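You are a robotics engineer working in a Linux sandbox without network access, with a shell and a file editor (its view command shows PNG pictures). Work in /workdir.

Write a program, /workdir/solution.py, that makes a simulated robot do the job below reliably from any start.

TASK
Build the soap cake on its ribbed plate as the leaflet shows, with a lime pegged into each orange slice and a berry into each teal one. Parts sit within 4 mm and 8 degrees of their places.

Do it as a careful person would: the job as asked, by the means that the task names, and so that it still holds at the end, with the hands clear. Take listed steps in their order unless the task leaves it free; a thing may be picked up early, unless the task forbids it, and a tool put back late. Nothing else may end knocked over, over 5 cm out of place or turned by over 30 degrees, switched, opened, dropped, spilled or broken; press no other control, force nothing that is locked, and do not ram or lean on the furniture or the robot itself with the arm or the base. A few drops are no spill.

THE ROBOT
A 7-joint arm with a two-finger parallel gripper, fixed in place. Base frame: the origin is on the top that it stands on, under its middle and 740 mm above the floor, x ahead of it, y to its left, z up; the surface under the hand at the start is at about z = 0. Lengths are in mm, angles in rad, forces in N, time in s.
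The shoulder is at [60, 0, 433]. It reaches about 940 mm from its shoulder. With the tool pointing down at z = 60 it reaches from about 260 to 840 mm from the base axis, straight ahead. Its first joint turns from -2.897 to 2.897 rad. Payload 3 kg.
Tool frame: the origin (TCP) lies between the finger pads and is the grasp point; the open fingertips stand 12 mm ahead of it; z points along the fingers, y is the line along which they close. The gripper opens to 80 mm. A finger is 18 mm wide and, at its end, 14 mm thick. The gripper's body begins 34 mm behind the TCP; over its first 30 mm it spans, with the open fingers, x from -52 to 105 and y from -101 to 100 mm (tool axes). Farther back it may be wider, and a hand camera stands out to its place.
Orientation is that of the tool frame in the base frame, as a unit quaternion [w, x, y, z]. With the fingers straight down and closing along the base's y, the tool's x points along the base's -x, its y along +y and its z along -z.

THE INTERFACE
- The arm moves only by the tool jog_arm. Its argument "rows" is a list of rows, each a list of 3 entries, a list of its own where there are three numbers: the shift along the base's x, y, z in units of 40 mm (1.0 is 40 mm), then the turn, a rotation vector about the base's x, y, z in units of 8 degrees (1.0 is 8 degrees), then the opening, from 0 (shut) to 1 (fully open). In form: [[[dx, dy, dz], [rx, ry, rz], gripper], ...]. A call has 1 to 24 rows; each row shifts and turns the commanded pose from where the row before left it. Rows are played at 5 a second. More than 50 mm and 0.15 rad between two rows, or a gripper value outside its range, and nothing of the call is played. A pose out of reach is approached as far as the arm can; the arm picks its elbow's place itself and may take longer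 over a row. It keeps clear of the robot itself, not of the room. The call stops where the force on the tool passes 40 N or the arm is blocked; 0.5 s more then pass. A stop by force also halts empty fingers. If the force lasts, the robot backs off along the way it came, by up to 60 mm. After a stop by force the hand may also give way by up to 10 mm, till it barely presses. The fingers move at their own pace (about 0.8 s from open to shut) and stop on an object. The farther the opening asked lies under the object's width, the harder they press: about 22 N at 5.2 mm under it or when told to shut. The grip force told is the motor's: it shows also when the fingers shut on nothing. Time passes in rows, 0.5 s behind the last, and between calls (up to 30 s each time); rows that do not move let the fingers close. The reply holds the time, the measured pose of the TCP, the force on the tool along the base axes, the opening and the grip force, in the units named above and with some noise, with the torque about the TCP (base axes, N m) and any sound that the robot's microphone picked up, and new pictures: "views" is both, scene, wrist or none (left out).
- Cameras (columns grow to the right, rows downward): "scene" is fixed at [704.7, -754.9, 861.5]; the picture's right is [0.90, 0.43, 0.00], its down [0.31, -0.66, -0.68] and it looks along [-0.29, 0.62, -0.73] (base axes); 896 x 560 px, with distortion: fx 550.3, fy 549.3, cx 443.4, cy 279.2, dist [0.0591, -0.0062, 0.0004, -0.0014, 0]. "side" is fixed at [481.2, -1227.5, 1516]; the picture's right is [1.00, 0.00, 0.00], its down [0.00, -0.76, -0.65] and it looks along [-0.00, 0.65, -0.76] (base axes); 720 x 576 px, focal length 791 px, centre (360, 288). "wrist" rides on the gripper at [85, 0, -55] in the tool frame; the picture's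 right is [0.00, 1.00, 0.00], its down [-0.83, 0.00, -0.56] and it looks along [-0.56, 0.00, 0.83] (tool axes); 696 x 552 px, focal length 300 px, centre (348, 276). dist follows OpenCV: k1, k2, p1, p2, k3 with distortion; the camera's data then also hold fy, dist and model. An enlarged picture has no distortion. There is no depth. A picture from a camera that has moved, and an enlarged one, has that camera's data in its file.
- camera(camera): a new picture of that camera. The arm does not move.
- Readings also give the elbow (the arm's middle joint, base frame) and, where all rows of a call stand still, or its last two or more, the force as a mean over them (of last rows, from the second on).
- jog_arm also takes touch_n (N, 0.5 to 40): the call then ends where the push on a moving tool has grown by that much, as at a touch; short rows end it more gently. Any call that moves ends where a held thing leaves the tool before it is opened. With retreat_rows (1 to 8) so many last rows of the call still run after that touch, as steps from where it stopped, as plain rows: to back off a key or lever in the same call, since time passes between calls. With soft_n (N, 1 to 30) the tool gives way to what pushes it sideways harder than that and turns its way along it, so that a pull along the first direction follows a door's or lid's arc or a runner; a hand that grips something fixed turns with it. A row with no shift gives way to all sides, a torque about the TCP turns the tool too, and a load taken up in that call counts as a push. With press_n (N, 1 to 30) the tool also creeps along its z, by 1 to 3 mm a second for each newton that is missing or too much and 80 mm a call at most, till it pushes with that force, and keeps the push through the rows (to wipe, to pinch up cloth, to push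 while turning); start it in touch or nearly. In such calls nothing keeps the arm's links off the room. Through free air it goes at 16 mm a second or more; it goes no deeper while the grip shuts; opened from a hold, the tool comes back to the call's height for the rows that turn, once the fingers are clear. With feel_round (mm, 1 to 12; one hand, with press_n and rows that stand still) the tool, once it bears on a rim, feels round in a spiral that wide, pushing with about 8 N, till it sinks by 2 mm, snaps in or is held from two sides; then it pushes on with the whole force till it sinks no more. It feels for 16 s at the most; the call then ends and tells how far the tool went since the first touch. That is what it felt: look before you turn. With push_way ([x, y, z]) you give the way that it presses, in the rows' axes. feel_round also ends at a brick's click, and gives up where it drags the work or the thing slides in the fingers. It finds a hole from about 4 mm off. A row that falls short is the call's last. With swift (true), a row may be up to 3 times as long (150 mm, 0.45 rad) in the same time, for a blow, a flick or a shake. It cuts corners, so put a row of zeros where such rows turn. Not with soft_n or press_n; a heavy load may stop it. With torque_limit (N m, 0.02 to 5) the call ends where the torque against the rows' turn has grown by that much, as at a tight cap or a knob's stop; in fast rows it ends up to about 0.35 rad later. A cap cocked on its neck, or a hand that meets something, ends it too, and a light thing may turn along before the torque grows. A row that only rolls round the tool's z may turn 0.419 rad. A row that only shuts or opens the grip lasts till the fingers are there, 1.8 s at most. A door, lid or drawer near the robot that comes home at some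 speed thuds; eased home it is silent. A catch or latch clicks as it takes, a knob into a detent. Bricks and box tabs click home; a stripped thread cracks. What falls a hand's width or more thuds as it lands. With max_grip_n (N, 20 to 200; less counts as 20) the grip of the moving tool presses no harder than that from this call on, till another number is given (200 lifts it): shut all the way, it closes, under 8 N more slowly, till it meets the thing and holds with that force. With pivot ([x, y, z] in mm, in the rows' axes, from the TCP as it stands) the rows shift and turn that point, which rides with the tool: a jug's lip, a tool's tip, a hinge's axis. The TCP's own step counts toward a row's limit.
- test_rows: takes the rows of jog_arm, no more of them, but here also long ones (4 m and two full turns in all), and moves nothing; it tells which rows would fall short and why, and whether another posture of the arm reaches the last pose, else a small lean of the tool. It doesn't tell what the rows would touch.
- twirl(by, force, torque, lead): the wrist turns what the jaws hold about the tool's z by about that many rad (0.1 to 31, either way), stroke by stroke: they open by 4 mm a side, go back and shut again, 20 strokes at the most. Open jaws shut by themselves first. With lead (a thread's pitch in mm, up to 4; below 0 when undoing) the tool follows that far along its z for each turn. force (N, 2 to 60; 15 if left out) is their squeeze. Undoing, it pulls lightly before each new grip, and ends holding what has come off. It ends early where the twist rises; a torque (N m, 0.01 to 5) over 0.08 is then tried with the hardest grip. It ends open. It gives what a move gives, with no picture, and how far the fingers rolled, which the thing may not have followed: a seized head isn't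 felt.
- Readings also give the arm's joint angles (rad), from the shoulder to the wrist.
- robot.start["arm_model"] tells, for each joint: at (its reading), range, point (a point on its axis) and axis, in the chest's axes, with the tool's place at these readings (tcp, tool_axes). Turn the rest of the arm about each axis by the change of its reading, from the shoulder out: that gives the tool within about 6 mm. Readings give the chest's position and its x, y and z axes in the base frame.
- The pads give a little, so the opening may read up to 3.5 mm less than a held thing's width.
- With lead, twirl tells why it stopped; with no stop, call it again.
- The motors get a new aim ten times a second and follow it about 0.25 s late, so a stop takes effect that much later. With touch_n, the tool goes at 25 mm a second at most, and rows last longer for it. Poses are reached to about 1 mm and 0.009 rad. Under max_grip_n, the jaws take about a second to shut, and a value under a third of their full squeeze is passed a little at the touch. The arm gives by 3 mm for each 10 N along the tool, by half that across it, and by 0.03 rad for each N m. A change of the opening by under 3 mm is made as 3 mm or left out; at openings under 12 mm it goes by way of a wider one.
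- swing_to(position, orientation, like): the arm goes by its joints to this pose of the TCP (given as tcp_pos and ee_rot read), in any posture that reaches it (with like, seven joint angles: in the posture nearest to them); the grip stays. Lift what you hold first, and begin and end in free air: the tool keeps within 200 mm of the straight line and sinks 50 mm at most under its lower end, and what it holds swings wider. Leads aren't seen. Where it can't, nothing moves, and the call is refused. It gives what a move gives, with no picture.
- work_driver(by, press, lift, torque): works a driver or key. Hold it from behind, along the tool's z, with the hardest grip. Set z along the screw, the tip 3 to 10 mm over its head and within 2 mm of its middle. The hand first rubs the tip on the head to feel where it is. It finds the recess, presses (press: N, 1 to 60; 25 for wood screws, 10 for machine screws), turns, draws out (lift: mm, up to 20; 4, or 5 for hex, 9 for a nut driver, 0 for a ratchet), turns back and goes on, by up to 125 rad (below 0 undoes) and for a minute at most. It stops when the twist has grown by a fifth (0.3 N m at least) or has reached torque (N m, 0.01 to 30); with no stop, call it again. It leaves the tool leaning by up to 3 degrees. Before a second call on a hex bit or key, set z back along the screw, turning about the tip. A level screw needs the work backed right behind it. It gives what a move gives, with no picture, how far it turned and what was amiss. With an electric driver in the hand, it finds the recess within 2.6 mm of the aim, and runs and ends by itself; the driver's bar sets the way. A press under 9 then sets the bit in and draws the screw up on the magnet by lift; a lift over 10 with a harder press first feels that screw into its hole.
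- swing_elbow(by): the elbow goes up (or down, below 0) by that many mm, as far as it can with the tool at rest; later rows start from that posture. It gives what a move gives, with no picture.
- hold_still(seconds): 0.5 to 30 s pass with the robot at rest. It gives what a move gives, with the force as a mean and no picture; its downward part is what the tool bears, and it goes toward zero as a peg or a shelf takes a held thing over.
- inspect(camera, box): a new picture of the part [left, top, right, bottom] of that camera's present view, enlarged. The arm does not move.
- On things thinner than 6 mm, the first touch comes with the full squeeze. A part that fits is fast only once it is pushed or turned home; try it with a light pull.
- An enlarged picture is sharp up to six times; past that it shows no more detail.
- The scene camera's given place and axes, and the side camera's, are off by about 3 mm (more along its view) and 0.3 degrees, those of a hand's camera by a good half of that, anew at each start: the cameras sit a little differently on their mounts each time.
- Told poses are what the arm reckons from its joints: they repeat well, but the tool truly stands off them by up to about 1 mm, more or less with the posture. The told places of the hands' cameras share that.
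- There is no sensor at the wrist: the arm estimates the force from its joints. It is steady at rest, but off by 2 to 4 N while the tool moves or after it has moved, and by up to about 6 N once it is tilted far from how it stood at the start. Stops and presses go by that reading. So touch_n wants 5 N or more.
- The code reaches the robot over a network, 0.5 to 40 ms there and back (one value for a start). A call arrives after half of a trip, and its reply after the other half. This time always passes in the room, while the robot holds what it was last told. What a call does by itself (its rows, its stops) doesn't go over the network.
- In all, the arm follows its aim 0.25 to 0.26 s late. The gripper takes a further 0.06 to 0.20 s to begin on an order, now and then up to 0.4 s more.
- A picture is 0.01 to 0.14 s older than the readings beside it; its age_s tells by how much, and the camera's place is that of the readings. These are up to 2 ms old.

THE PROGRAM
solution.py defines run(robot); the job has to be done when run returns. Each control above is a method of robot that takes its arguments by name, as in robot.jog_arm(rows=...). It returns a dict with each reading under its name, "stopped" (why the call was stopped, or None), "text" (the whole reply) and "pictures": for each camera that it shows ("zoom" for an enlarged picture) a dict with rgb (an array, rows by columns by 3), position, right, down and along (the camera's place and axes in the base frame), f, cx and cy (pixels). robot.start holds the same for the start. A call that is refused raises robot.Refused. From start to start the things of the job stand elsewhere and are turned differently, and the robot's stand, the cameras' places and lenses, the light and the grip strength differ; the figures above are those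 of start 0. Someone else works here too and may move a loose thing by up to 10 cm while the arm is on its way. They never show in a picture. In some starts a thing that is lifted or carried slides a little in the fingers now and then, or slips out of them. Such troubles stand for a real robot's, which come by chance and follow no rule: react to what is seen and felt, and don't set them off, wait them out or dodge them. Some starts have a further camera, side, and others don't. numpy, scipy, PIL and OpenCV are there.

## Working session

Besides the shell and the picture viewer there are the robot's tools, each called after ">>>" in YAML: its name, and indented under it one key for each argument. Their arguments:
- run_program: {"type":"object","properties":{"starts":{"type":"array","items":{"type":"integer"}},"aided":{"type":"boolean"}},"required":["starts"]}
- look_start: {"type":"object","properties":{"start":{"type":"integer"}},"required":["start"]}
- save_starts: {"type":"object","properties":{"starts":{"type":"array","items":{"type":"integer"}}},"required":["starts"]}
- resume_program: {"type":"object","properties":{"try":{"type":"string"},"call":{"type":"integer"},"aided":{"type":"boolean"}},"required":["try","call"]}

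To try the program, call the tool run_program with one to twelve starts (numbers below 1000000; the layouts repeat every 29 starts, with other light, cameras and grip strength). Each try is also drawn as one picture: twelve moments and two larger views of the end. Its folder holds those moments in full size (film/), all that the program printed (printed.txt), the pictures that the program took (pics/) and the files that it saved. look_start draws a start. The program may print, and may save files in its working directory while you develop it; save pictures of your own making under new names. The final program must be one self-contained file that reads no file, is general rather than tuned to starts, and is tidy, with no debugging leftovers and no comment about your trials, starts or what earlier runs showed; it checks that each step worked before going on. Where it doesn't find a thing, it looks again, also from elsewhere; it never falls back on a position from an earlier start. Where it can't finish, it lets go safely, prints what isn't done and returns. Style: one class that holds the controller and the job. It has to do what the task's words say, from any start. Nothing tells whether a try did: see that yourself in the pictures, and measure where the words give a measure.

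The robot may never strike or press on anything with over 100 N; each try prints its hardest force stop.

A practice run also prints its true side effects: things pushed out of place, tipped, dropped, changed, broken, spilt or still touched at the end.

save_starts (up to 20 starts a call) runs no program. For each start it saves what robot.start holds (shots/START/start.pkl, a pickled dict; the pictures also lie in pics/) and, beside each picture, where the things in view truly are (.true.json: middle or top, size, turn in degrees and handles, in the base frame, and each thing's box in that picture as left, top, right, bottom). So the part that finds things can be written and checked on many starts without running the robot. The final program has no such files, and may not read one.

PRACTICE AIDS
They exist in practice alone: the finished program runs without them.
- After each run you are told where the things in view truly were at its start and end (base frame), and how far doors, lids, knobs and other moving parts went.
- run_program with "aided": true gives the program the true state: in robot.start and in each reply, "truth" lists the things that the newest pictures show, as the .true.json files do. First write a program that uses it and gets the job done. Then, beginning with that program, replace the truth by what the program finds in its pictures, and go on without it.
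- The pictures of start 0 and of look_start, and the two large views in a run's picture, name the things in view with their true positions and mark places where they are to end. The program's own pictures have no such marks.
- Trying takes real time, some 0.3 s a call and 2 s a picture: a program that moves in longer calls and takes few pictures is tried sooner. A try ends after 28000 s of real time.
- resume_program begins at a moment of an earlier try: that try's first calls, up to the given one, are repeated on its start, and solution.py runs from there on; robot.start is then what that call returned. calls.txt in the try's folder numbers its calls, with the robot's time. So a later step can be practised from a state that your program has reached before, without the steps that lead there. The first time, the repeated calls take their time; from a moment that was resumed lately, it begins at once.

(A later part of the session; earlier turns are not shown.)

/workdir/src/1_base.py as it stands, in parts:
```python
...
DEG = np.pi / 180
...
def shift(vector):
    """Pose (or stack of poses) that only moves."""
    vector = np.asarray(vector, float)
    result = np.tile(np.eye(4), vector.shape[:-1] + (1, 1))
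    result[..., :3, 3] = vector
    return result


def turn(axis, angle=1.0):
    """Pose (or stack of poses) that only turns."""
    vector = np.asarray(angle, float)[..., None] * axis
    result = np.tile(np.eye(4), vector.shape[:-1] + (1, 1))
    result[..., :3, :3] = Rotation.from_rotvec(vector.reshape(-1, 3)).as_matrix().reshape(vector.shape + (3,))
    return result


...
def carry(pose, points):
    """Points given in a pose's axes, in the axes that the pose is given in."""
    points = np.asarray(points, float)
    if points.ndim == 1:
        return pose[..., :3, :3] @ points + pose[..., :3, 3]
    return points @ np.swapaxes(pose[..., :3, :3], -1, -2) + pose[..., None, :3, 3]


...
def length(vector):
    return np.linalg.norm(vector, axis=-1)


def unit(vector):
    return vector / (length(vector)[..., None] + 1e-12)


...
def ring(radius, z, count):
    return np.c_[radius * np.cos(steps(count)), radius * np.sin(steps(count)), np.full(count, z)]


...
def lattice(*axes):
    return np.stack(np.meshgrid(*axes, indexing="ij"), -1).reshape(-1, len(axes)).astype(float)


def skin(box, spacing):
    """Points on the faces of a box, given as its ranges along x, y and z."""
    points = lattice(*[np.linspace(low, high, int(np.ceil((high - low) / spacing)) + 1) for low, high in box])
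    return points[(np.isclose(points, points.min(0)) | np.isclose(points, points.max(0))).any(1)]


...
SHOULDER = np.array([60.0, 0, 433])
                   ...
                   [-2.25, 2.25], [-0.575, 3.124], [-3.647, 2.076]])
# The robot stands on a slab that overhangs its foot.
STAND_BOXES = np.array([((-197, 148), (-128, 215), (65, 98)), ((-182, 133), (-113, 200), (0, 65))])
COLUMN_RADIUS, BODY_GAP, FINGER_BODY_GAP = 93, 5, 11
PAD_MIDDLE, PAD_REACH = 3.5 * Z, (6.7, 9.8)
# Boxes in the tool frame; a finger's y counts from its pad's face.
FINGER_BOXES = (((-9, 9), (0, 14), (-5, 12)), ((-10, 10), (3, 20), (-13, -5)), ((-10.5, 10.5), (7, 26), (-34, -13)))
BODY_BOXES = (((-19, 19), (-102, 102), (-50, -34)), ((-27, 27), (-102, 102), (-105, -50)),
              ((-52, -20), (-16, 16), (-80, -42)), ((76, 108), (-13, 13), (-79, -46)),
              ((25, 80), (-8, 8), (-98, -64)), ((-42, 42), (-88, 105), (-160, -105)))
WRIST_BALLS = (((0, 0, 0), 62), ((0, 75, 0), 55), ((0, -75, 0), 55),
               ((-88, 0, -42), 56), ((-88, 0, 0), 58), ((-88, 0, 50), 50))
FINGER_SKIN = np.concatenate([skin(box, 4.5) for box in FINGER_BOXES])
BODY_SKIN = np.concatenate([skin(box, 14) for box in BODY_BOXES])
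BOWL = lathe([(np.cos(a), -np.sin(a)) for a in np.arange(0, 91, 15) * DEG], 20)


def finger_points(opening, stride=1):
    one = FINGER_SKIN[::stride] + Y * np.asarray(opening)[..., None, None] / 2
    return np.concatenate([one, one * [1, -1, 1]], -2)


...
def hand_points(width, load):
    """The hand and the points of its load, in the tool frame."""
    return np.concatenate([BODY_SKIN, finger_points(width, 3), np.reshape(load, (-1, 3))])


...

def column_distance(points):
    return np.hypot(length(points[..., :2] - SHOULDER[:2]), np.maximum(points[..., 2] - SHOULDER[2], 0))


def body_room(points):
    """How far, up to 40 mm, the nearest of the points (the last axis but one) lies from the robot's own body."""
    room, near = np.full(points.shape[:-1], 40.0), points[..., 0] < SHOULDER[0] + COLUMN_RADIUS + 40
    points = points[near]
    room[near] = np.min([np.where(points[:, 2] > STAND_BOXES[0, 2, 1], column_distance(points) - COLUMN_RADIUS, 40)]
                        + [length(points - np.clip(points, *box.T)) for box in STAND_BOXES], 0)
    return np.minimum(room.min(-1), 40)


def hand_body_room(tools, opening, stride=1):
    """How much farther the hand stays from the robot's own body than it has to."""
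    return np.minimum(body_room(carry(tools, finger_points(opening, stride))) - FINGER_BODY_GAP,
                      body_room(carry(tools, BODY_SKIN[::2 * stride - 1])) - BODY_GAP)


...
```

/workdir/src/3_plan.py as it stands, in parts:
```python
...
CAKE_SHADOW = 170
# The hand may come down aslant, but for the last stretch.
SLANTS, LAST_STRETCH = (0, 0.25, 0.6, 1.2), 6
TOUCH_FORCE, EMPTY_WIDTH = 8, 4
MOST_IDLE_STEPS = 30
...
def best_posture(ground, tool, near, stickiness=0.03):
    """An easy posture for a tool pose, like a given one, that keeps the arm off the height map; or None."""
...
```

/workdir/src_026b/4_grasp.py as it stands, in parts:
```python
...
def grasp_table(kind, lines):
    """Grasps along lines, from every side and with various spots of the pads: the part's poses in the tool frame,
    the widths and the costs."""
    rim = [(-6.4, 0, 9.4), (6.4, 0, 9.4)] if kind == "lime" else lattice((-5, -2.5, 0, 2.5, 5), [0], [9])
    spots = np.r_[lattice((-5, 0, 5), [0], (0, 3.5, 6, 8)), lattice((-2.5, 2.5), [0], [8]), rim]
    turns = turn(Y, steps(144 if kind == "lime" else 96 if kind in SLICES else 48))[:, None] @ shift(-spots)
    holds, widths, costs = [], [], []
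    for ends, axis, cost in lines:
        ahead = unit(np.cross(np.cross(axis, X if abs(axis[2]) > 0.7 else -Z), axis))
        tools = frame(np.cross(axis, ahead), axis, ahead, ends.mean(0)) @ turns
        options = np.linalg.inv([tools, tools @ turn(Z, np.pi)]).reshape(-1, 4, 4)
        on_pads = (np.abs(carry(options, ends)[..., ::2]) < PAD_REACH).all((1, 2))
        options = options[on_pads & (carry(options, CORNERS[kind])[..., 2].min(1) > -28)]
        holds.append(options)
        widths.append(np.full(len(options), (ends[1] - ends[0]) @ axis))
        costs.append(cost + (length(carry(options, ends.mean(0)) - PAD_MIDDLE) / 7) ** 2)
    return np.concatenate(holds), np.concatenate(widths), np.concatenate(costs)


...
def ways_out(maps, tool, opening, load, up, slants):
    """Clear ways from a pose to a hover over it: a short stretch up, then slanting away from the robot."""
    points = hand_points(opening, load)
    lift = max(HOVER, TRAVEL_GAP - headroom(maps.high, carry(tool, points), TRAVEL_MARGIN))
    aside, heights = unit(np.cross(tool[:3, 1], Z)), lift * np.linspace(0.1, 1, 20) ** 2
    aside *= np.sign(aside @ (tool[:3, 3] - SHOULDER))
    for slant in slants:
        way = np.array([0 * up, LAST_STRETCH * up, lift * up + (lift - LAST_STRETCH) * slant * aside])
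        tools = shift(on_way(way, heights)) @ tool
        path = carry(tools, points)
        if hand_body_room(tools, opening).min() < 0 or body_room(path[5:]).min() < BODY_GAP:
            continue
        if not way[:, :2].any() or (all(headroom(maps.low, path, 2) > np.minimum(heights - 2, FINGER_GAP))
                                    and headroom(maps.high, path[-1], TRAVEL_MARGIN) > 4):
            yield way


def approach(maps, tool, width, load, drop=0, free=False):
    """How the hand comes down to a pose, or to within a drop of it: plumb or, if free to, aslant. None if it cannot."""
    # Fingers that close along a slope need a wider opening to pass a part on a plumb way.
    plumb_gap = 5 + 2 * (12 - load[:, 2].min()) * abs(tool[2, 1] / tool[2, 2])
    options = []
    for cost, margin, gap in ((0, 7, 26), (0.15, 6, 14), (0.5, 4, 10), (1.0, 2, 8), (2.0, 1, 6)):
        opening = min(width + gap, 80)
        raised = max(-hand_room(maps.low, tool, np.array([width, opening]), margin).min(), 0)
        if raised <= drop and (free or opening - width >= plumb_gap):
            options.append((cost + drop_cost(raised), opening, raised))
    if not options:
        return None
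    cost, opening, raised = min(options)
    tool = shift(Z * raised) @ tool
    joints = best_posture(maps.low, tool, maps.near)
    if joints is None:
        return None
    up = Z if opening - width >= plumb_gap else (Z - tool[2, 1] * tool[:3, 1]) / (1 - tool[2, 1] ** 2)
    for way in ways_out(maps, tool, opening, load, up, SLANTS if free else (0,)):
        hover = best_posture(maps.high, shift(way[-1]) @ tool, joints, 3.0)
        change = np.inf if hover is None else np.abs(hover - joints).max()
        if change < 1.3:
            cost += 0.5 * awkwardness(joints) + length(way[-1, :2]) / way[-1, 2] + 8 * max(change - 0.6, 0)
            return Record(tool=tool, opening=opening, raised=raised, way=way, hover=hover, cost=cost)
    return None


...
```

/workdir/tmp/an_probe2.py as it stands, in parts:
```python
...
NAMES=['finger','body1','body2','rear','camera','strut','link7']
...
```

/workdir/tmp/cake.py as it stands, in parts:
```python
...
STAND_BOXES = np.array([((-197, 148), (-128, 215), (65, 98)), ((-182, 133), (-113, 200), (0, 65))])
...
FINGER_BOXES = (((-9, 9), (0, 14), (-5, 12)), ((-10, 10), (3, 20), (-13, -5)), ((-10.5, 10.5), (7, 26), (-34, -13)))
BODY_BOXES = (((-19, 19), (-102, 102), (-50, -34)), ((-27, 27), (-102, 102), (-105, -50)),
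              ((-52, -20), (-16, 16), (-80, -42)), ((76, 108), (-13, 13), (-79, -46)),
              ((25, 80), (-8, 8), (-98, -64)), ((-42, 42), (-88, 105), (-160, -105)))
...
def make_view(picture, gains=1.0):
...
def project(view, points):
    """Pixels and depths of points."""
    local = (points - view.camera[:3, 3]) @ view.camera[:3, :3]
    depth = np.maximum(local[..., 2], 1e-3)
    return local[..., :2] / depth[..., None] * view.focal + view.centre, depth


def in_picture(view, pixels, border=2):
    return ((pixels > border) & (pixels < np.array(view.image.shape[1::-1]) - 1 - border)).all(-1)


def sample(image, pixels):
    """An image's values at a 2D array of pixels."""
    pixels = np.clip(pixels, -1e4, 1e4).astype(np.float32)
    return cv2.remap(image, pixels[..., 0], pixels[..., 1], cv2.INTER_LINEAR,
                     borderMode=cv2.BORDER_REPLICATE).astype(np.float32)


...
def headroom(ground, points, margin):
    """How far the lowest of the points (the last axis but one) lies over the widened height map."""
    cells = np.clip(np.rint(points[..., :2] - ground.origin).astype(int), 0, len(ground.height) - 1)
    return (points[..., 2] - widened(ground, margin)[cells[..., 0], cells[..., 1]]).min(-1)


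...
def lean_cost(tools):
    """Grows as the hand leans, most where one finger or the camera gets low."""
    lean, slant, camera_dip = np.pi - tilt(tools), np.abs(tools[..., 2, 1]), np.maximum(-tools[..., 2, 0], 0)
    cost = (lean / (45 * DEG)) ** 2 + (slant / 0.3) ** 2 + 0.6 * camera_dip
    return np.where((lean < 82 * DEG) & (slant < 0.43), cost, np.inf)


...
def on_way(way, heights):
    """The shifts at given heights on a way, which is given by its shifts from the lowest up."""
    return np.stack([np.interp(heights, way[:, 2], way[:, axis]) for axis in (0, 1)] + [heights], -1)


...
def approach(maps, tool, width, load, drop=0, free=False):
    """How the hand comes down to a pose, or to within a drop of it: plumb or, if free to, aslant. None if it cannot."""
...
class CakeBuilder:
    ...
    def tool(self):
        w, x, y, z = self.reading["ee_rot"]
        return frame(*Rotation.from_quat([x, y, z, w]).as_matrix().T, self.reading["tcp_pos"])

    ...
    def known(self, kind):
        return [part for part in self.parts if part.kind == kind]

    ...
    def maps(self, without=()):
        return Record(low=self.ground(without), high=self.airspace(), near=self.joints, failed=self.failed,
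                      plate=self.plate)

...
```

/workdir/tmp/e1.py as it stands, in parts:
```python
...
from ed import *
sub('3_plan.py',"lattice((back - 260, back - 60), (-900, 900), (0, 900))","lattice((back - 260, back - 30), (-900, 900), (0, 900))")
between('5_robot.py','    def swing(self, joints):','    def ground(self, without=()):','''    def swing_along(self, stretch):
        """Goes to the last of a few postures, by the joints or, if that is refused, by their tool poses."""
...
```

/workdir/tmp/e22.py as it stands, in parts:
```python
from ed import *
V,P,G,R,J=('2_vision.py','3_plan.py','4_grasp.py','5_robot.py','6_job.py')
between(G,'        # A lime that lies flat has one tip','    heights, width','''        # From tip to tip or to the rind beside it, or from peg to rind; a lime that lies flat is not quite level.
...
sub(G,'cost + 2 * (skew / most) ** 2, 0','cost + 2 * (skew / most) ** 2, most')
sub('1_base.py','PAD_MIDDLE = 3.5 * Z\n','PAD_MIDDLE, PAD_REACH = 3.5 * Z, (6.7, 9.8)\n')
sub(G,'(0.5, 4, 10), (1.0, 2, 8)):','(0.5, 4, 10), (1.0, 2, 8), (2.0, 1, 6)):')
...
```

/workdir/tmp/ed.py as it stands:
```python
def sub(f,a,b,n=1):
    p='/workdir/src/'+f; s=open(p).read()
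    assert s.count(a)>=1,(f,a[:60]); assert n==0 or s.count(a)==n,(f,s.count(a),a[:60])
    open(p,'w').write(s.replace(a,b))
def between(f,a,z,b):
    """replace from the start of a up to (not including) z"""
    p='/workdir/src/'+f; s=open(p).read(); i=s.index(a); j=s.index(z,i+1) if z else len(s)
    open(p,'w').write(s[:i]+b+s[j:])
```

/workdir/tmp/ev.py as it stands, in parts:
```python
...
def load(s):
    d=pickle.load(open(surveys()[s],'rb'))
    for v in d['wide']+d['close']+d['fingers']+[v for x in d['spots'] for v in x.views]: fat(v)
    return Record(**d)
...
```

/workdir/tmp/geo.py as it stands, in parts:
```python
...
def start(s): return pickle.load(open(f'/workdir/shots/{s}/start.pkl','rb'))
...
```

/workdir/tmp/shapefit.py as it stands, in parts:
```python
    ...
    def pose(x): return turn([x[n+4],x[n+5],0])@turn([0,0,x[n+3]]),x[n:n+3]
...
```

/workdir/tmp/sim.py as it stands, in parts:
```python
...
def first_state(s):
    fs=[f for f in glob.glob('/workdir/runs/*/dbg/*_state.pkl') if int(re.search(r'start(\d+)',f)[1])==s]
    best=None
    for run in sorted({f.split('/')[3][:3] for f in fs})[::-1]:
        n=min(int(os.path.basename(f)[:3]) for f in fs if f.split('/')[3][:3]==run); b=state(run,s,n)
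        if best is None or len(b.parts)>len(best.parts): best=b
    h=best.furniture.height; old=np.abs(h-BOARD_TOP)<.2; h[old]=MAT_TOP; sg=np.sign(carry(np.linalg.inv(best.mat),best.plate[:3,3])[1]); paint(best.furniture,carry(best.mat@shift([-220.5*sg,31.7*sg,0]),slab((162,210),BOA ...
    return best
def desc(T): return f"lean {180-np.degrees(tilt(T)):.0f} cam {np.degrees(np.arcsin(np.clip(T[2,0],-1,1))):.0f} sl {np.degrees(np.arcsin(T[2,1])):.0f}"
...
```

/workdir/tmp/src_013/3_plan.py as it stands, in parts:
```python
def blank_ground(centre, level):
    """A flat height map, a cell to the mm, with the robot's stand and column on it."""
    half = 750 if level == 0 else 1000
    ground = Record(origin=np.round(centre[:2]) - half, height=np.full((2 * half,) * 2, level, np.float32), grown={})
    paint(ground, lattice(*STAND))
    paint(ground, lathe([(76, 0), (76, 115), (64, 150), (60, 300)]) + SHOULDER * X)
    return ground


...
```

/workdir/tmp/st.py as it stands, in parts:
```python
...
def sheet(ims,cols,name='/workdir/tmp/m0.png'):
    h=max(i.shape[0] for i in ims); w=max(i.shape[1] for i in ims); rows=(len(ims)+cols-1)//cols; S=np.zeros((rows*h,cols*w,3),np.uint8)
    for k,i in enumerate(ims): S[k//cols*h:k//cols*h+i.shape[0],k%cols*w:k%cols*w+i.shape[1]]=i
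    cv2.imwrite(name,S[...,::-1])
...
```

```bash
cd /workdir && cat > tmp/q18.py <<'E'
import sys; sys.path.insert(0,'/workdir/tmp')
from st import *
O=pickle.load(open('/workdir/runs/028_start2/probe.pkl','rb'))
def ortho(k,off=(0,0,0),sc=4,draw=True,plane=0):
    name,T,q,pic=O[k]; v=make_view(pic); v.image=np.ascontiguousarray(pic['rgb']); T=T@shift(off)
    ax={'y':(0,2),'x':(1,2),'z':(0,1)}[name[-1]]; rng={0:(-75,125),1:(-115,115),2:(-150,25)}
    a,b=[np.arange(*rng[i],1/sc) for i in ax]; P=np.zeros((len(b),len(a),3)); P[...,ax[0]]=a; P[...,ax[1]]=b[:,None]; P[...,3-sum(ax)]=plane
    px=project(v,carry(T,P.reshape(-1,3)))[0].reshape(len(b),len(a),2)
    im=(255*(sample(v.image,px)/255)**.7).astype(np.uint8)
    f=lambda p:(int((p[0]-a[0])*sc),int((p[1]-b[0])*sc))
    if draw:
        fingers=[(x,sorted(s*(np.array(y)+26)),z) for x,y,z in FINGER_BOXES for s in (1,-1)]
        for box in list(BODY_BOXES)+fingers: cv2.rectangle(im,f([box[ax[0]][0],box[ax[1]][0]]),f([box[ax[0]][1],box[ax[1]][1]]),(255,0,0),1)
    return im,f
if __name__=='__main__':
    print([o[0] for o in O]); sheet([ortho(k)[0] for k in map(int,sys.argv[1:])],2)
E
python tmp/q18.py 0 1
```

```text
['y', '-y', 'x', '-x', 'z', 'base']
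```

View /workdir/tmp/m0.png

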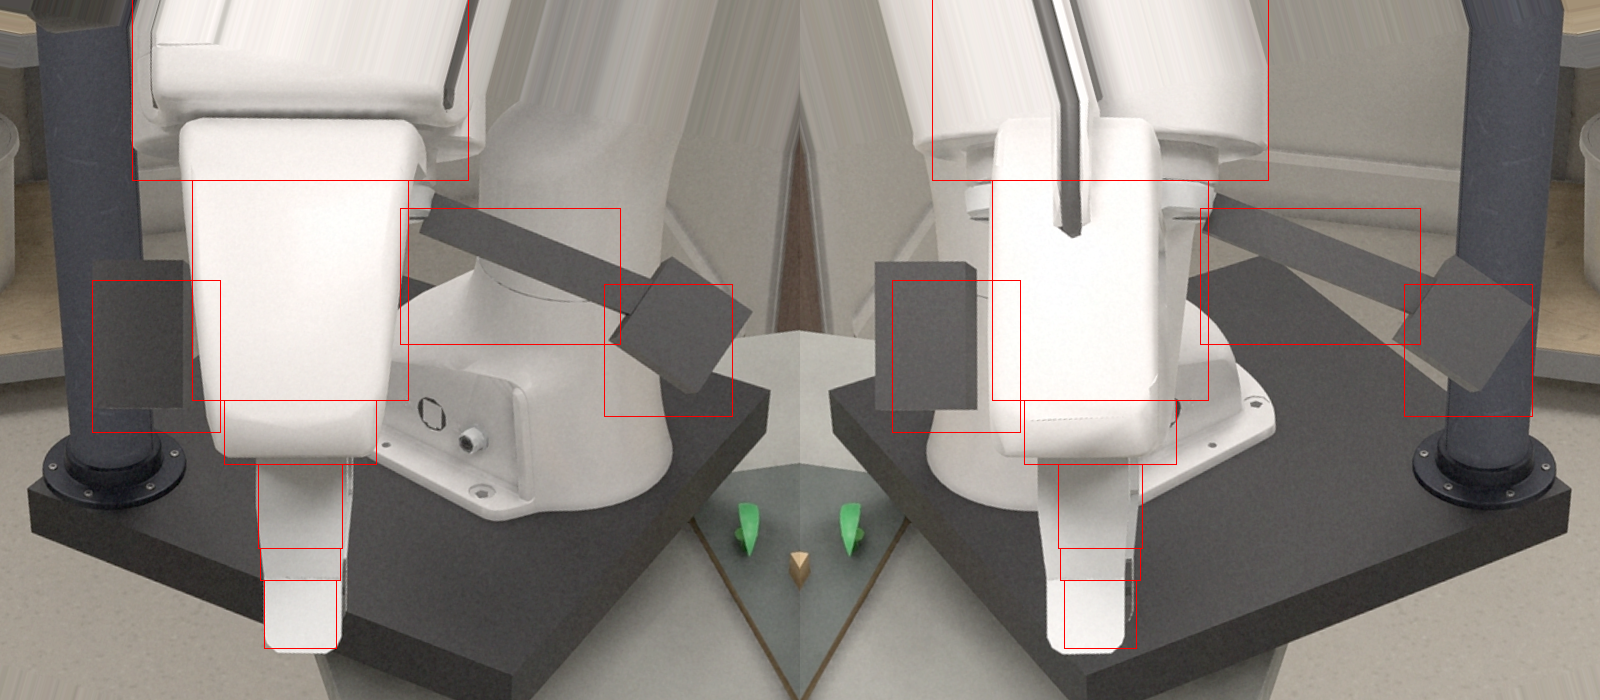

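```bash
cd /workdir && cat > tmp/q19.py <<'E'
import sys; sys.path.insert(0,'/workdir/tmp')
from st import *
import q18
ims=[]
# foot and column overlay
def over(v,crop,sc):
    im=cv2.resize(v.image[crop[1]:crop[3],crop[0]:crop[2]],None,fx=sc,fy=sc,interpolation=cv2.INTER_CUBIC); im=(255*(im/255)**.6).astype(np.uint8)
    def pl(P,c): 
        for p in (project(v,P)[0]-crop[:2]+.5)*sc: cv2.circle(im,(int(p[0]),int(p[1])),1,c,-1)
    for r,c in((90,(255,0,0)),(120,(0,255,0))): pl(ring(r,0,60),c)
    for r,z in((75,100),(68,150),(55,240)): pl(ring(r,z,40)+[60,0,0],(0,0,255))
    pl(lattice(*STAND_BOXES[0]),(255,0,255))
    return im
S=pickle.load(open('/workdir/shots/14/start.pkl','rb')); ims.append(over(make_view(S['pictures']['side']),np.array([260,0,520,180]),3))
for s in range(29):
    S=pickle.load(open(f'/workdir/shots/{s}/start.pkl','rb'))
    for n,p in S['pictures'].items():
        e=np.array(p['position']); 
        if n!='wrist':
            v=make_view(p); az=np.degrees(np.arctan2(e[1],e[0])); el=np.degrees(np.arctan2(e[2],length(e[:2])))
            if el<39 and in_picture(v,project(v,np.array([[90.,0,0]]))[0],30).all() and abs(az)<60: print(s,n,round(az),round(el),project(v,np.array([[90.,0,0]]))[0][0].round())
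name,T,q,pic=q18.O[5]; v=make_view(pic); ims.append(over(v,np.array([0,0,896,560]),.95))
sheet(ims,2)
E
python tmp/q19.py
```

```text
1 scene 59 37 [669. 248.]
1 side 27 32 [392. 161.]
2 side 30 34 [380. 156.]
6 side 56 36 [502. 244.]
8 scene 44 32 [563. 182.]
10 scene 41 30 [591. 188.]
11 scene 53 36 [695. 231.]
12 side 50 33 [617. 214.]
13 scene 51 30 [675. 234.]
13 side 58 30 [518. 263.]
14 scene 55 37 [624. 224.]
14 side 24 37 [361. 107.]
16 scene 58 31 [688. 244.]
18 scene 57 33 [688. 232.]
19 scene 52 35 [652. 214.]
19 side 59 36 [515. 247.]
20 scene 52 35 [570. 216.]
21 scene 46 35 [579. 177.]
23 scene 49 38 [607. 162.]
25 scene -42 32 [667. 245.]
25 side -36 32 [526. 273.]
27 scene 47 36 [602. 170.]
27 side 54 29 [468. 246.]
28 scene 54 33 [653. 178.]
```

View /workdir/tmp/m0.png

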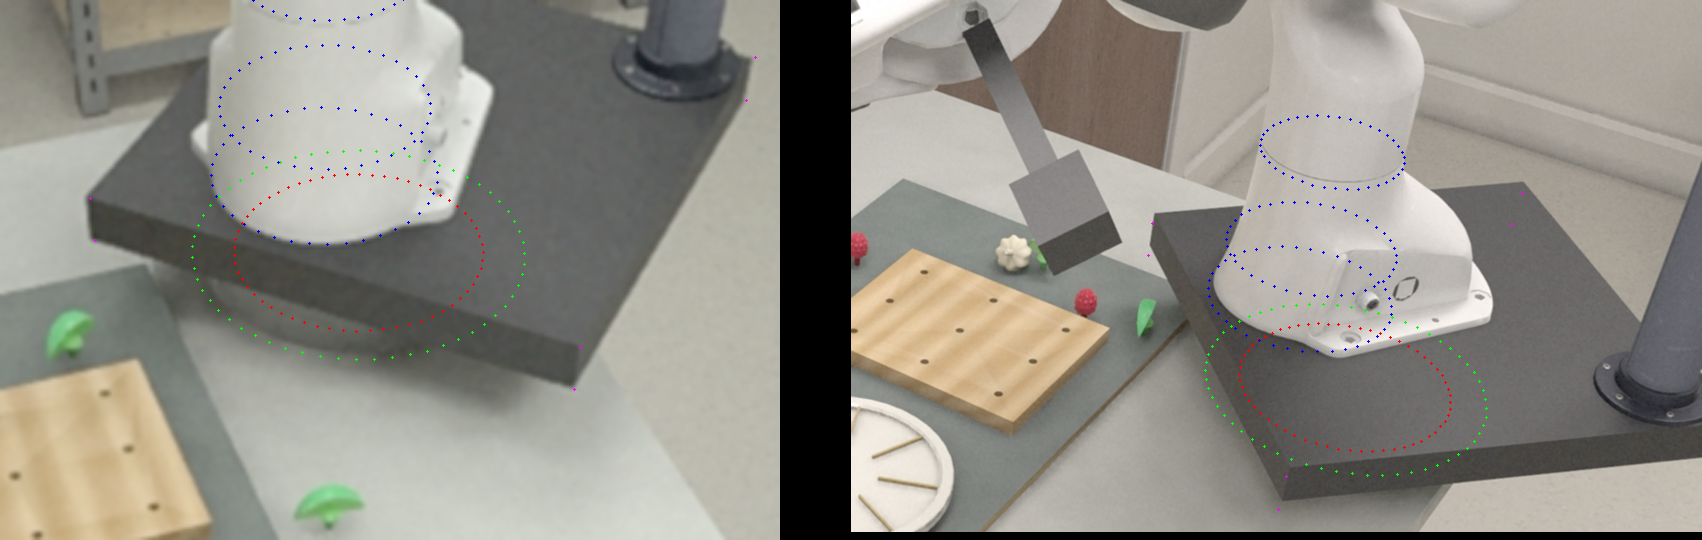

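```bash
cd /workdir && cat > tmp/q20.py <<'E'
import sys,pickle,re,collections; sys.path.insert(0,'/workdir/tmp')
from an_probe2 import *
O=pickle.load(open('/workdir/runs/027_start2/probe.pkl','rb'))
cam=carry(shift([92.3,0,-65.8])@turn(Y,-34*DEG),skin(((-13,13),(-13,13),(-12,12)),5))
stalk=carry(shift([57,0,-84])@turn(Y,-20.3*DEG),skin(((-29,29),(-6,6),(-5,5)),5))
PIECES=[finger_points(60)]+[skin(b,5) for b in BODY_BOXES[:2]]+[skin(((-52,-20),(-16,16),(-82,-45)),5),cam,stalk,skin(((-42,42),(-88,105),(-160,-112)),8)]
print(cam[:,::2].min(0),cam[:,::2].max(0))
def cone(P):
    r=length(P[...,:2]-[60,0]); return np.where(P[...,2]<98,999,r-np.interp(P[...,2],(105,240,260,300),(75,55,58,80)))
F=[]
for p in PIECES:
    P=carry(T,p); F.append([length(P-np.clip(P,*STAND_BOXES[0].T)).min(1),np.where(P[...,2]<245,cone(P),999).min(1),np.where(P[...,2]>=245,column_distance(P),999).min(1),np.where(P[...,2]<65,length(P[...,:2]),999).min(1)])
F=np.array(F) # piece, kind, n
use=good|(V=='body')
mins=F.min(0); clear=[mins[0]>13,mins[1]>22,mins[2]>105,mins[3]>135]
for j,(nm,rng) in enumerate((('slab',range(2,16,2)),('cone',range(-3,24,3)),('upper',range(70,110,5)),('foot',range(110,160,6)))):
    oth=np.all([c for i,c in enumerate(clear) if i!=j],0)&use
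    for k,n in enumerate(NAMES):
        m=oth&(F[:,j].argmin(0)==k); st=rng.step
        row=[(a,(good&m&(F[k,j]>=a)&(F[k,j]<a+st)).sum(),(m&(F[k,j]>=a)&(F[k,j]<a+st)).sum()) for a in rng]
        if sum(r[2] for r in row)>8: print(nm,n,' '.join(f'{a}:{g}/{t}' for a,g,t in row if t))
T2=np.array([x[0] for x in O]); print('layout 2 cands cone min',min(cone(carry(T2,p)).min() for p in PIECES))
m=np.all(clear,0)&use; print('all clear',good[m].sum(),m.sum())
E
python tmp/q20.py
```

```text
[ 74.81 -83.02] [109.79 -48.58]
slab finger 2:10/20 4:45/81 6:82/103 8:98/107 10:112/114 12:102/103 14:128/131
slab body1 2:19/19 4:107/111 6:108/111 8:126/127 10:123/126 12:126/129 14:123/127
slab body2 2:10/10 4:57/58 6:47/48 8:66/66 10:44/45 12:60/60 14:60/64
slab rear 4:9/9 6:10/10 8:8/8 10:9/9 12:5/5 14:12/12
slab camera 4:5/5 6:7/7 8:4/4 10:12/13 12:10/10 14:18/19
slab link7 2:1/1 4:6/6 6:8/9 8:7/8 10:11/11 12:12/12 14:13/13
cone finger -3:0/1 0:0/1 6:0/1 9:0/3 15:0/1 18:1/6 21:3/7
cone body1 -3:0/1 0:0/2 3:0/10 6:0/12 9:0/11 12:1/21 15:5/25 18:7/34 21:18/34
cone body2 0:0/3 3:0/4 6:0/3 9:0/5 12:0/3 15:1/8 18:0/4 21:2/4
cone camera 6:0/4 9:0/6 12:0/10 15:0/16 18:2/23 21:5/21
cone link7 3:2/3 6:3/7 9:3/7 12:2/4 15:6/6 18:10/13 21:4/5
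upper camera 90:2/2 95:3/3 100:3/3 105:4/4
upper link7 85:0/1 90:5/10 95:26/31 100:26/33 105:67/73
foot finger 146:2/2 152:5/5 158:6/6
layout 2 cands cone min 19.077767774780853
all clear 3304 3435
```

```bash
cd /workdir && cat > tmp/q21.py <<'E'
import sys; sys.path.insert(0,'/workdir/tmp')
from sim import *
from scipy.optimize import minimize
cam=carry(shift([92.3,0,-65.8])@turn(Y,-34*DEG),skin(((-13,13),(-13,13),(-12,12)),13))
stalk=carry(shift([57,0,-84])@turn(Y,-20.3*DEG),skin(((-29,29),(-6,6),(-5,5)),14))
B=np.concatenate([skin(b,14) for b in BODY_BOXES[:2]]+[skin(((-52,-20),(-16,16),(-82,-45)),12),cam,stalk,skin(((-42,42),(-88,105),(-160,-112)),20)])
def cone(P):
    r=length(P[...,:2]-[60,0]); return np.where(P[...,2]<98,999,r-np.interp(P[...,2],(105,240,260,300),(75,55,58,80))).min(-1)
def slabd(P): return length(P-np.clip(P,*STAND_BOXES[0].T)).min(-1)
def rooms(g,t,o):
    f=carry(t,finger_points(o)); bd=carry(t,B)
    return np.c_[slabd(f)-9,slabd(bd)-4,cone(bd)-21,headroom(g,f,1)-1,headroom(g,bd,2)-1]
if __name__=='__main__':
  for s in map(int,sys.argv[1:]):
    b=first_state(s)
    lime=min(b.known('lime'),key=lambda p:p.pose[0,3]); g=b.furniture
    tips=carry(lime.pose,[(0,-22.7,14.5),(0,22.7,14.5)]); ax=unit(tips[1]-tips[0]); ax*=np.sign(ax[1])
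    for up in (1,0):
      for maxskew in (3,10,18):
        rng=np.random.default_rng(0); mean=np.array([-np.arctan2(ax[0],ax[1]),0,.7 if up else .45,0,4]); sd=np.array([.1,.1,.2,4,4])
        for it in range(14):
            p=mean+sd*rng.normal(size=(1500,5)); N=len(p)
            T=shift(tips.mean(0))@turn(Z,p[:,0])@turn(X,p[:,1])@turn(Y,p[:,2])@turn(Y,np.pi)@turn(Z,np.pi*(1-up))@shift(-np.c_[p[:,3],np.zeros(N),p[:,4]])
            L=carry(np.linalg.inv(T),tips); sk=np.degrees(np.arccos(np.abs(T[:,:3,1]@ax)))
            ok=((np.abs(L[...,0])<7)&(L[...,2]<10)&(L[...,2]>-5)).all(1)&(sk<maxskew); T,L,p,sk=T[ok],L[ok],p[ok],sk[ok]
            r=rooms(g,T,np.abs(L[:,1,1]-L[:,0,1])+6); o=np.argsort(-r.min(1))[:25]; mean=p[o].mean(0); sd=p[o].std(0)*1.3+[.002,.002,.002,.05,.05]
        k=o[0]; print(s,up,'skew',round(sk[k]),r[k],T[k,:3,3],desc(T[k]),L[k][:,::2].ravel())
E
python tmp/q21.py 2 24 12
```

```text
2 1 skew 3 [4.14 2.25 3.29 2.32 2.31] [168.64 -83.31  28.49] lean 41 cam 41 sl 2 [4.88 9.99 2.53 9.79]
2 1 skew 10 [4.7  3.67 4.21 3.78 3.77] [164.06 -81.17  32.17] lean 44 cam 43 sl 5 [ 0.91 10.   -6.68  8.41]
2 1 skew 10 [4.77 3.73 3.9  3.75 3.86] [163.92 -81.08  32.13] lean 43 cam 43 sl 5 [ 0.93  9.95 -6.86  8.18]
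2 0 skew 1 [-2.46 -4.    1.36 -1.22 16.18] [162.71 -80.24  23.02] lean 17 cam -17 sl -0 [-2.53  0.12 -2.84  0.41]
2 0 skew 3 [-3.02 -4.   12.4  -0.71  0.63] [164.29 -81.21  25.91] lean 26 cam -26 sl -3 [-3.61  3.24 -2.34  5.02]
2 0 skew 9 [-0.54 -4.   16.92 -2.61 -2.  ] [164.18 -81.86  28.27] lean 30 cam -29 sl -9 [-3.73  3.47  0.15  9.49]
24 1 skew 0 [ 8.64  5.38 -4.37  4.43 -4.23] [169.46  -4.85  35.35] lean 52 cam 52 sl 0 [-6.99  9.99 -6.98  9.88]
24 1 skew 0 [ 8.57  5.19 -4.21  4.12 -4.43] [169.56  -4.85  35.22] lean 52 cam 52 sl 0 [-6.94  9.98 -6.7   9.88]
24 1 skew 3 [ 6.94  2.07 -4.52  0.26 -4.66] [170.1   -4.94  34.42] lean 51 cam 51 sl 2 [-6.96  9.86 -4.51  9.98]
24 0 skew 3 [11.89 -2.84 -1.85 -2.84 -2.8 ] [174.79  -3.64  29.96] lean 30 cam -30 sl 1 [-5.83  9.98 -3.55  9.85]
24 0 skew 6 [13.98 -2.58 -1.69 -0.87 -2.6 ] [174.64  -4.31  28.96] lean 30 cam -30 sl -0 [-6.97  9.99 -3.08  7.75]
24 0 skew 6 [13.9  -2.72 -1.81 -0.69 -2.55] [174.52  -4.31  29.05] lean 30 cam -30 sl 0 [-6.85  9.96 -2.9   7.82]
12 1 skew 0 [14.28 12.81  3.38 10.43  3.38] [181.04 -38.58  35.19] lean 46 cam 46 sl -0 [-6.78  9.94 -6.92  9.96]
12 1 skew 0 [14.48 13.01  3.38 10.33  3.4 ] [181.06 -38.62  35.15] lean 46 cam 46 sl -0 [-6.8   9.94 -6.79  9.96]
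12 1 skew 0 [14.21 12.53  3.36 10.35  3.4 ] [180.93 -38.61  35.23] lean 46 cam 46 sl 0 [-6.91  9.99 -6.98  9.82]
12 0 skew 2 [17.21  5.3  14.51  5.29  5.63] [188.12 -40.73  29.14] lean 25 cam -25 sl 2 [-6.81  8.79 -5.87  9.99]
12 0 skew 3 [17.4   5.31 14.02  5.35  5.48] [188.03 -40.51  28.71] lean 25 cam -25 sl 3 [-6.86  7.85 -5.99  9.98]
12 0 skew 3 [17.43  5.3  14.18  5.31  5.63] [188.11 -40.59  28.85] lean 25 cam -25 sl 3 [-6.87  8.17 -6.04  9.99]
```

```bash
cd /workdir && grep -n "STAND_BOXES\|COLUMN_RADIUS\|column_distance\|BODY_BOXES" src/*.py | cut -c1-110; cat > tmp/e2.py <<'E'
import sys; sys.path.insert(0,'/workdir/tmp')
from ed import *
between('1_base.py','# The robot stands on a slab','PAD_MIDDLE, PAD_REACH','''# The robot stands on a slab that overhangs its foot. Its column is given by heights and the radii kept free there.
STAND = np.array([(-197, 148), (-128, 215), (65, 98)])
COLUMN = ((65, 98, 170, 260), (55, 92, 82, 93))
BODY_GAP, FINGER_BODY_GAP = 5, 11
''')
between('1_base.py','BODY_BOXES = ','WRIST_BALLS','''BODY_BOXES = (((-19, 19), (-102, 102), (-50, -34)), ((-27, 27), (-102, 102), (-105, -50)),
              ((-52, -20), (-16, 16), (-82, -45)), ((-42, 42), (-88, 105), (-160, -105)))
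# The camera and its stalk: middle, pitch and half sizes.
CAMERA_BOXES = (((92.3, 0, -65.8), -34 * DEG, (13, 13, 12)), ((57, 0, -84), -20 * DEG, (29, 6, 6)))
''')
sub('1_base.py','''BODY_SKIN = np.concatenate([skin(box, 14) for box in BODY_BOXES])
''','''BODY_SKIN = np.concatenate([skin(box, 14) for box in BODY_BOXES]
                           + [carry(shift(centre) @ turn(Y, pitch), skin(np.outer(half, (-1, 1)), 13))
                              for centre, pitch, half in CAMERA_BOXES])
''')
between('1_base.py','def column_distance','def hand_body_room','''def body_room(points):
    """How far, up to 40 mm, the nearest of the points (the last axis but one) lies from the robot's own body."""
    room, near = np.full(points.shape[:-1], 40.0), points[..., 0] < STAND[0, 1] + 45
    points = points[near]
    column = np.hypot(length(points[:, :2] - SHOULDER[:2]), np.maximum(points[:, 2] - SHOULDER[2], 0))
    room[near] = np.minimum(column - np.interp(points[:, 2], *COLUMN), length(points - np.clip(points, *STAND.T)))
    return np.minimum(room.min(-1), 40)


''')
sub('5_robot.py','lattice(*STAND_BOXES[0])','lattice(*STAND)')
sub('4_grasp.py','''    rim = [(-6.4, 0, 9.4), (6.4, 0, 9.4)] if kind == "lime" else lattice((-5, -2.5, 0, 2.5, 5), [0], [9])
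''','''    rim = lattice(np.linspace(-1, 1, 5), [0], [1]) * ((6.4, 0, 9.4) if kind == "lime" else (5, 0, 9))
''')
E
cp -r src src_027; python tmp/e2.py; sh tmp/build.sh; (timeout 560 python tmp/sim.py 2 24 > tmp/o1.txt 2>&1 &) ; timeout 560 python tmp/sim.py 12 1 > tmp/o2.txt 2>&1; sleep 20; cat tmp/o1.txt tmp/o2.txt
```

```text
src/1_base.py:182:STAND_BOXES = np.array([((-197, 148), (-128, 215), (65, 98)), ((-182, 133), (-113, 200), (0,
src/1_base.py:183:COLUMN_RADIUS, BODY_GAP, FINGER_BODY_GAP = 93, 5, 11
src/1_base.py:187:BODY_BOXES = (((-19, 19), (-102, 102), (-50, -34)), ((-27, 27), (-102, 102), (-105, -50)),
src/1_base.py:193:BODY_SKIN = np.concatenate([skin(box, 14) for box in BODY_BOXES])
src/1_base.py:228:def column_distance(points):
src/1_base.py:234:    room, near = np.full(points.shape[:-1], 40.0), points[..., 0] < SHOULDER[0] + COLUMN_RAD
src/1_base.py:236:    room[near] = np.min([np.where(points[:, 2] > STAND_BOXES[0, 2, 1], column_distance(point
src/1_base.py:237:                        + [length(points - np.clip(points, *box.T)) for box in STAND_BOXES],
src/2_vision.py:36:    return np.array(fingers + list(BODY_BOXES[:2]), float)
src/5_robot.py:80:        paint(ground, lattice(*STAND_BOXES[0]))
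   orange [884 211  29] t0 c10.6 w61/75 [lean 38 cam 38] -> cake t0 [lean 38 cam 38] up 0.0 0s
   teal [776 401  24] t16 c5.0 w53/79 [lean 27 cam 26 sl 6] -> cake t0 [lean 41 cam 41] up 0.0 2s
   lime [ 445 -152   18] t93 c2.4 w32/42 [lean 1 cam -0 sl -1] -> [575 265] t94 [lean 2 cam 0 sl -1] up 0.1 12s
   lime [575 281  17] t94 c6.3 w46/72 [lean 12 cam -11] -> cake t5 [lean 78 cam 77] up 3.6 1s
   FAIL no grasp for any lime part [(array([160., -79.,  25.]), 0)] 13s
   missing lime
   cream [ 250 -200   23] t124 c9.0 w32/42 [lean 57 cam 57] -> cake t0 [lean 68 cam -68] up 4.0 1s
2 moves 21 left 0 60 s
   FAIL no grasp for any lime part [(array([166.,  -6.,  25.]), 0)] 12s
   missing lime
   berry [443  -2  25] t0 c0.8 w20/46 [lean 7 cam 7] -> cake t0 [lean 8 cam 7] up 0.4 10s
24 moves 19 left 0 60 s
   berry [403 -26  26] t0 c0.3 w20/34 [lean 8 cam 8] -> [590 306] t0 [lean 8 cam 8] up 0.0 3s
   lime [438 -50  17] t93 c1.6 w32/46 [lean 2 cam 0 sl 2] -> [ 323 -285] t93 [lean 2 cam 0 sl 2] up 0.6 1s
   teal [805 361  25] t15 c12.8 w61/80 [lean 35 cam 33 sl 9] -> cake t0 [lean 45 cam 45] up 5.7 3s
   lime [ 315 -299   17] t94 c6.2 w46/72 [lean 12 cam -11] -> cake t5 [lean 78 cam 77] up 3.6 1s
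   lime [179 -38  25] t0 c5.6 w46/72 [lean 42 cam 42] -> cake t5 [lean 37 cam 38] up 6.1 3s
   berry [ 174 -158   19] t90 c4.7 w21/47 [lean 22 cam 22] -> [654 175] t65 [lean 14 cam 2 sl 14] up 1.1 20s
12 moves 23 left 0 63 s
   orange [838 332  24] t17 c7.4 w54/80 [lean 41 cam 39 sl 12] -> cake t0 [lean 53 cam 53] up 0.0 1s
   lime [173 -66  26] t0 c5.0 w46/72 [lean 42 cam 42] -> cake t5 [lean 38 cam 38] up 4.2 3s
   lime [175  11  16] t0 c10.3 w19/45 [lean 58 cam 58] -> cake t0 [lean 57 cam 58] up 0.0 1s
   berry [200  78   9] t91 c4.8 w21/47 [lean 31 cam 31] -> [619 226] t65 [lean 17 cam 9 sl 14] up 1.3 15s
1 moves 20 left 0 44 s
```

```bash
cd /workdir && cat > tmp/q22.py <<'E'
import sys; sys.path.insert(0,'/workdir/tmp')
from sim import *
s=int(sys.argv[1]); b=first_state(s)
lime=min(b.known('lime'),key=lambda p:p.pose[0,3]); b.parts=[lime]; maps=b.maps([lime])
holds,widths,costs=GRASPS['lime']; T=lime.pose@np.linalg.inv(holds); k=np.isfinite(lean_cost(T)); T,widths,costs,holds=T[k],widths[k],costs[k],holds[k]
R=[]
for i in range(0,len(T),1000):
    t,o=T[i:i+1000],widths[i:i+1000]+6
    f,bd=carry(t,finger_points(o)),carry(t,BODY_SKIN)
    R.append(np.c_[body_room(f)-FINGER_BODY_GAP,body_room(bd)-BODY_GAP,headroom(maps.low,f,1)-1,headroom(maps.low,bd,6)-2,headroom(maps.low,bd,2)-1])
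R=np.concatenate(R)
for k in np.argsort(-R[:,:4].min(1))[:6]:
    a=approach(maps,T[k],widths[k],carry(holds[k],CORNERS['lime']),free=True)
    print(R[k],round(widths[k]),round(costs[k],1),T[k,:3,3],desc(T[k]),best_posture(maps.low,T[k],maps.near) is not None,a and (a.cost,a.way[-1]))
E
python tmp/q22.py 2; python tmp/q22.py 24
```

```text
[1.39 2.19 5.31 1.28 2.28] 45 8.5 [167.06 -81.82  30.24] lean 42 cam 42 sl -0 True None
[1.18 1.74 4.21 0.18 1.18] 45 10.0 [170.05 -84.38  29.14] lean 42 cam 42 sl -0 True None
[1.65 0.03 1.24 0.27 1.27] 46 2.5 [169.94 -84.32  26.22] lean 40 cam 40 sl -0 True None
[ 1.03 -0.    2.14  1.16  2.16] 45 7.5 [169.94 -84.32  27.12] lean 40 cam 40 sl -0 True None
[ 1.32 -0.06  0.54  1.14  2.14] 45 3.1 [161.56 -82.02  32.78] lean 49 cam 46 sl 11 True None
[-0.25 -0.14  3.81 -0.22  0.78] 46 1.4 [165.29 -81.25  28.74] lean 42 cam 42 sl -0 True None
[ 5.09 -4.04  6.66 -3.31 -2.31] 45 10.0 [169.44  -4.83  37.55] lean 53 cam 53 sl 0 True None
[ 8.6  -5.12 -1.12 -4.38 -3.38] 46 1.5 [172.05  -4.56  28.73] lean 30 cam -30 sl -0 True None
[ 6.36 -4.57  4.69 -5.28 -4.28] 45 9.4 [169.19  -4.9   35.58] lean 53 cam 53 sl 0 True None
[ 9.61 -5.   -5.42 -0.56  0.44] 46 1.9 [173.97  -4.18  27.84] lean 28 cam -28 sl -0 True None
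[ 9.7  -5.63 -3.42 -2.34 -1.34] 46 1.6 [173.07  -4.36  26.07] lean 28 cam -28 sl -0 True None
[ 6.04 -5.69 -4.09 -3.67 -2.67] 45 9.1 [173.07  -3.83  29.44] lean 30 cam -30 sl -0 True None
```

```bash
cd /workdir && cat >> tmp/q22.py <<'E'
k=np.argsort(-R[:,:4].min(1))[2]; tool=T[k]; op=widths[k]+6; load=carry(holds[k],CORNERS['lime']); points=hand_points(op,load)
lift=max(HOVER,TRAVEL_GAP-headroom(maps.high,carry(tool,points),TRAVEL_MARGIN)); print('lift',lift)
aside=unit(np.cross(tool[:3,1],Z)); aside*=np.sign(aside@(tool[:3,3]-SHOULDER)); heights=lift*np.linspace(.1,1,20)**2
for first in (0,1):
  for slant in SLANTS:
    way=np.array([0*Z,6*Z+6*first*slant*aside,lift*Z+(lift-6+6*first)*slant*aside]); tools=shift(on_way(way,heights))@tool; path=carry(tools,points)
    print(first,slant,hand_body_room(tools,op).min().round(1),body_room(path[5:]).min().round(1),(headroom(maps.low,path,2)-np.minimum(heights-2,1)).min().round(1),headroom(maps.high,path[-1],TRAVEL_MARGIN).round(1))
E
python tmp/q22.py 2 | tail -9
```

```text
lift 102.871297930703
0 0 -11.0 0.0 2.1 14.0
0 0.25 -11.0 0.0 2.1 37.0
0 0.6 -4.5 6.5 2.1 37.0
0 1.2 -2.2 11.3 2.1 37.0
1 0 -11.0 0.0 2.1 14.0
1 0.25 -11.0 0.6 2.1 37.0
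1 0.6 -1.8 9.8 2.1 37.0
1 1.2 1.2 15.8 -3.1 37.0
```

```bash
cd /workdir && cat > tmp/e3.py <<'E'
import sys; sys.path.insert(0,'/workdir/tmp')
from ed import *
sub('3_plan.py','''# The hand may come down aslant, but for the last stretch.
SLANTS, LAST_STRETCH = (0, 0.25, 0.6, 1.2), 6
''','''# The slants at which the hand may come down, each for the last stretch and for the way over it; plumb first.
SLANTS, LAST_STRETCH = ((0, 0), (0, 0.25), (0, 0.6), (0, 1.2), (0.85, 0.85)), 6
''')
sub('4_grasp.py','''    for slant in slants:
        way = np.array([0 * up, LAST_STRETCH * up, lift * up + (lift - LAST_STRETCH) * slant * aside])
''','''    for low, high in slants:
        way = np.cumsum([0 * up, LAST_STRETCH * (up + low * aside), (lift - LAST_STRETCH) * (up + high * aside)], 0)
''')
sub('4_grasp.py','SLANTS if free else (0,)','SLANTS if free else SLANTS[:1]')
sub('4_grasp.py','"""Clear ways from a pose to a hover over it: a short stretch up, then slanting away from the robot."""','"""Clear ways from a pose to a hover over it, plumb or slanting away from the robot."""')
E
python tmp/e3.py; sh tmp/build.sh; (timeout 560 python tmp/sim.py 2 8 16 > tmp/o1.txt 2>&1 &) ; timeout 560 python tmp/sim.py 21 22 27 > tmp/o2.txt 2>&1; sleep 30; cat tmp/o1.txt tmp/o2.txt; cp tmp/wrap_run.py solution.py
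```

```text
   orange [884 211  29] t0 c10.6 w61/75 [lean 38 cam 38] -> cake t0 [lean 38 cam 38] up 0.0 0s
   teal [776 401  24] t16 c5.0 w53/79 [lean 27 cam 26 sl 6] -> cake t0 [lean 41 cam 41] up 0.0 1s
   lime [ 445 -152   18] t93 c2.4 w32/42 [lean 1 cam -0 sl -1] -> [575 265] t94 [lean 2 cam 0 sl -1] up 0.1 11s
   lime [575 281  17] t94 c6.3 w46/72 [lean 12 cam -11] -> cake t5 [lean 78 cam 77] up 3.6 1s
   berry [ 209 -104   26] t0 c1.9 w20/46 [lean 15 cam 15] -> [630 236] t0 [lean 15 cam 15] up 0.0 9s
   lime [160 -79  25] t0 c9.6 w46/54 [lean 40 cam 40] -> cake t10 [lean 30 cam 30] up 8.5 3s
   cream [ 250 -200   23] t124 c9.0 w32/42 [lean 57 cam 57] -> cake t0 [lean 68 cam -68] up 4.0 1s
2 moves 22 left 0 52 s
   orange [837 333  26] t11 c6.5 w54/80 [lean 34 cam 34 sl 3] -> cake t0 [lean 45 cam 45] up 0.0 0s
   lime [ 444 -207   25] t0 c7.6 w12/20 [lean 62 cam 62] -> cake t0 [lean 63 cam 63] up 0.0 1s
   lime [ 192 -126   25] t0 c7.1 w17/27 [lean 47 cam 47] -> cake t0 [lean 47 cam 48] up 0.0 2s
   lime [187  11  15] t0 c9.7 w19/45 [lean 45 cam 45] -> cake t0 [lean 45 cam 45] up 4.3 1s
8 moves 18 left 0 24 s
   lime [194 -40  25] t0 c4.8 w46/60 [lean 23 cam -23] -> cake t5 [lean 17 cam -18] up 2.8 6s
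16 moves 19 left 0 36 s
   orange [840 332  25] t20 c6.0 w54/80 [lean 40 cam 36 sl 14] -> cake t0 [lean 53 cam 53] up 0.0 0s
   lime [ 471 -131   15] t97 c9.5 w46/54 [lean 2 cam -2] -> cake t15 [lean 80 cam 80] up 6.0 1s
   lime [245  61   9] t85 c5.4 w32/58 [lean 12 cam 12 sl 1] -> [570 264] t94 [lean 33 cam 32 sl -3] up 2.1 10s
   lime [570 280  17] t94 c6.3 w46/72 [lean 12 cam -11] -> cake t5 [lean 78 cam 77] up 3.6 1s
   lime [ 505 -144   25] t0 c7.0 w17/23 [lean 20 cam 20] -> cake t0 [lean 20 cam 20] up 0.0 1s
21 moves 21 left 0 38 s
   lime [357  26  16] t93 c4.1 w31/39 [lean 6 cam 6 sl -1] -> [ 310 -307] t93 [lean 6 cam 6 sl -1] up 0.0 1s
   orange [880 241  30] t0 c5.7 w54/80 [lean 34 cam 34] -> cake t0 [lean 34 cam 34] up 0.0 0s
   teal [732 441  26] t21 c5.0 w53/79 [lean 23 cam 21 sl 8] -> cake t0 [lean 41 cam 41] up 0.0 1s
   lime [215   6  13] t123 c6.6 w31/45 [lean 24 cam 18 sl -15] -> [582 293] t94 [lean 48 cam 47 sl -2] up 1.4 11s
   lime [571 282  17] t94 c6.1 w46/72 [lean 12 cam -11] -> cake t5 [lean 78 cam 77] up 3.6 1s
   lime [ 326 -308   17] t94 c6.3 w46/72 [lean 12 cam -11] -> cake t5 [lean 78 cam 77] up 3.6 1s
22 moves 22 left 0 42 s
   teal [812 349  27] t14 c12.1 w61/80 [lean 33 cam 32 sl 6] -> cake t0 [lean 45 cam 45] up 5.7 2s
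   lime [182 -29  14] t123 c11.0 w31/57 [lean 23 cam -18 sl 14] -> [617 232] t125 [lean 29 cam -20 sl 20] up 2.5 13s
   lime [626 241  23] t125 c7.7 w46/72 [lean 35 cam -35] -> cake t10 [lean 80 cam 80] up 3.2 1s
   lime [ 478 -138   25] t0 c7.6 w17/23 [lean 28 cam 28] -> cake t0 [lean 28 cam 28] up 0.0 2s
   berry [200  45   9] t90 c4.0 w21/47 [lean 30 cam 30] -> [611 241] t65 [lean 10 cam 6 sl -8] up 0.0 15s
27 moves 21 left 0 57 s
```

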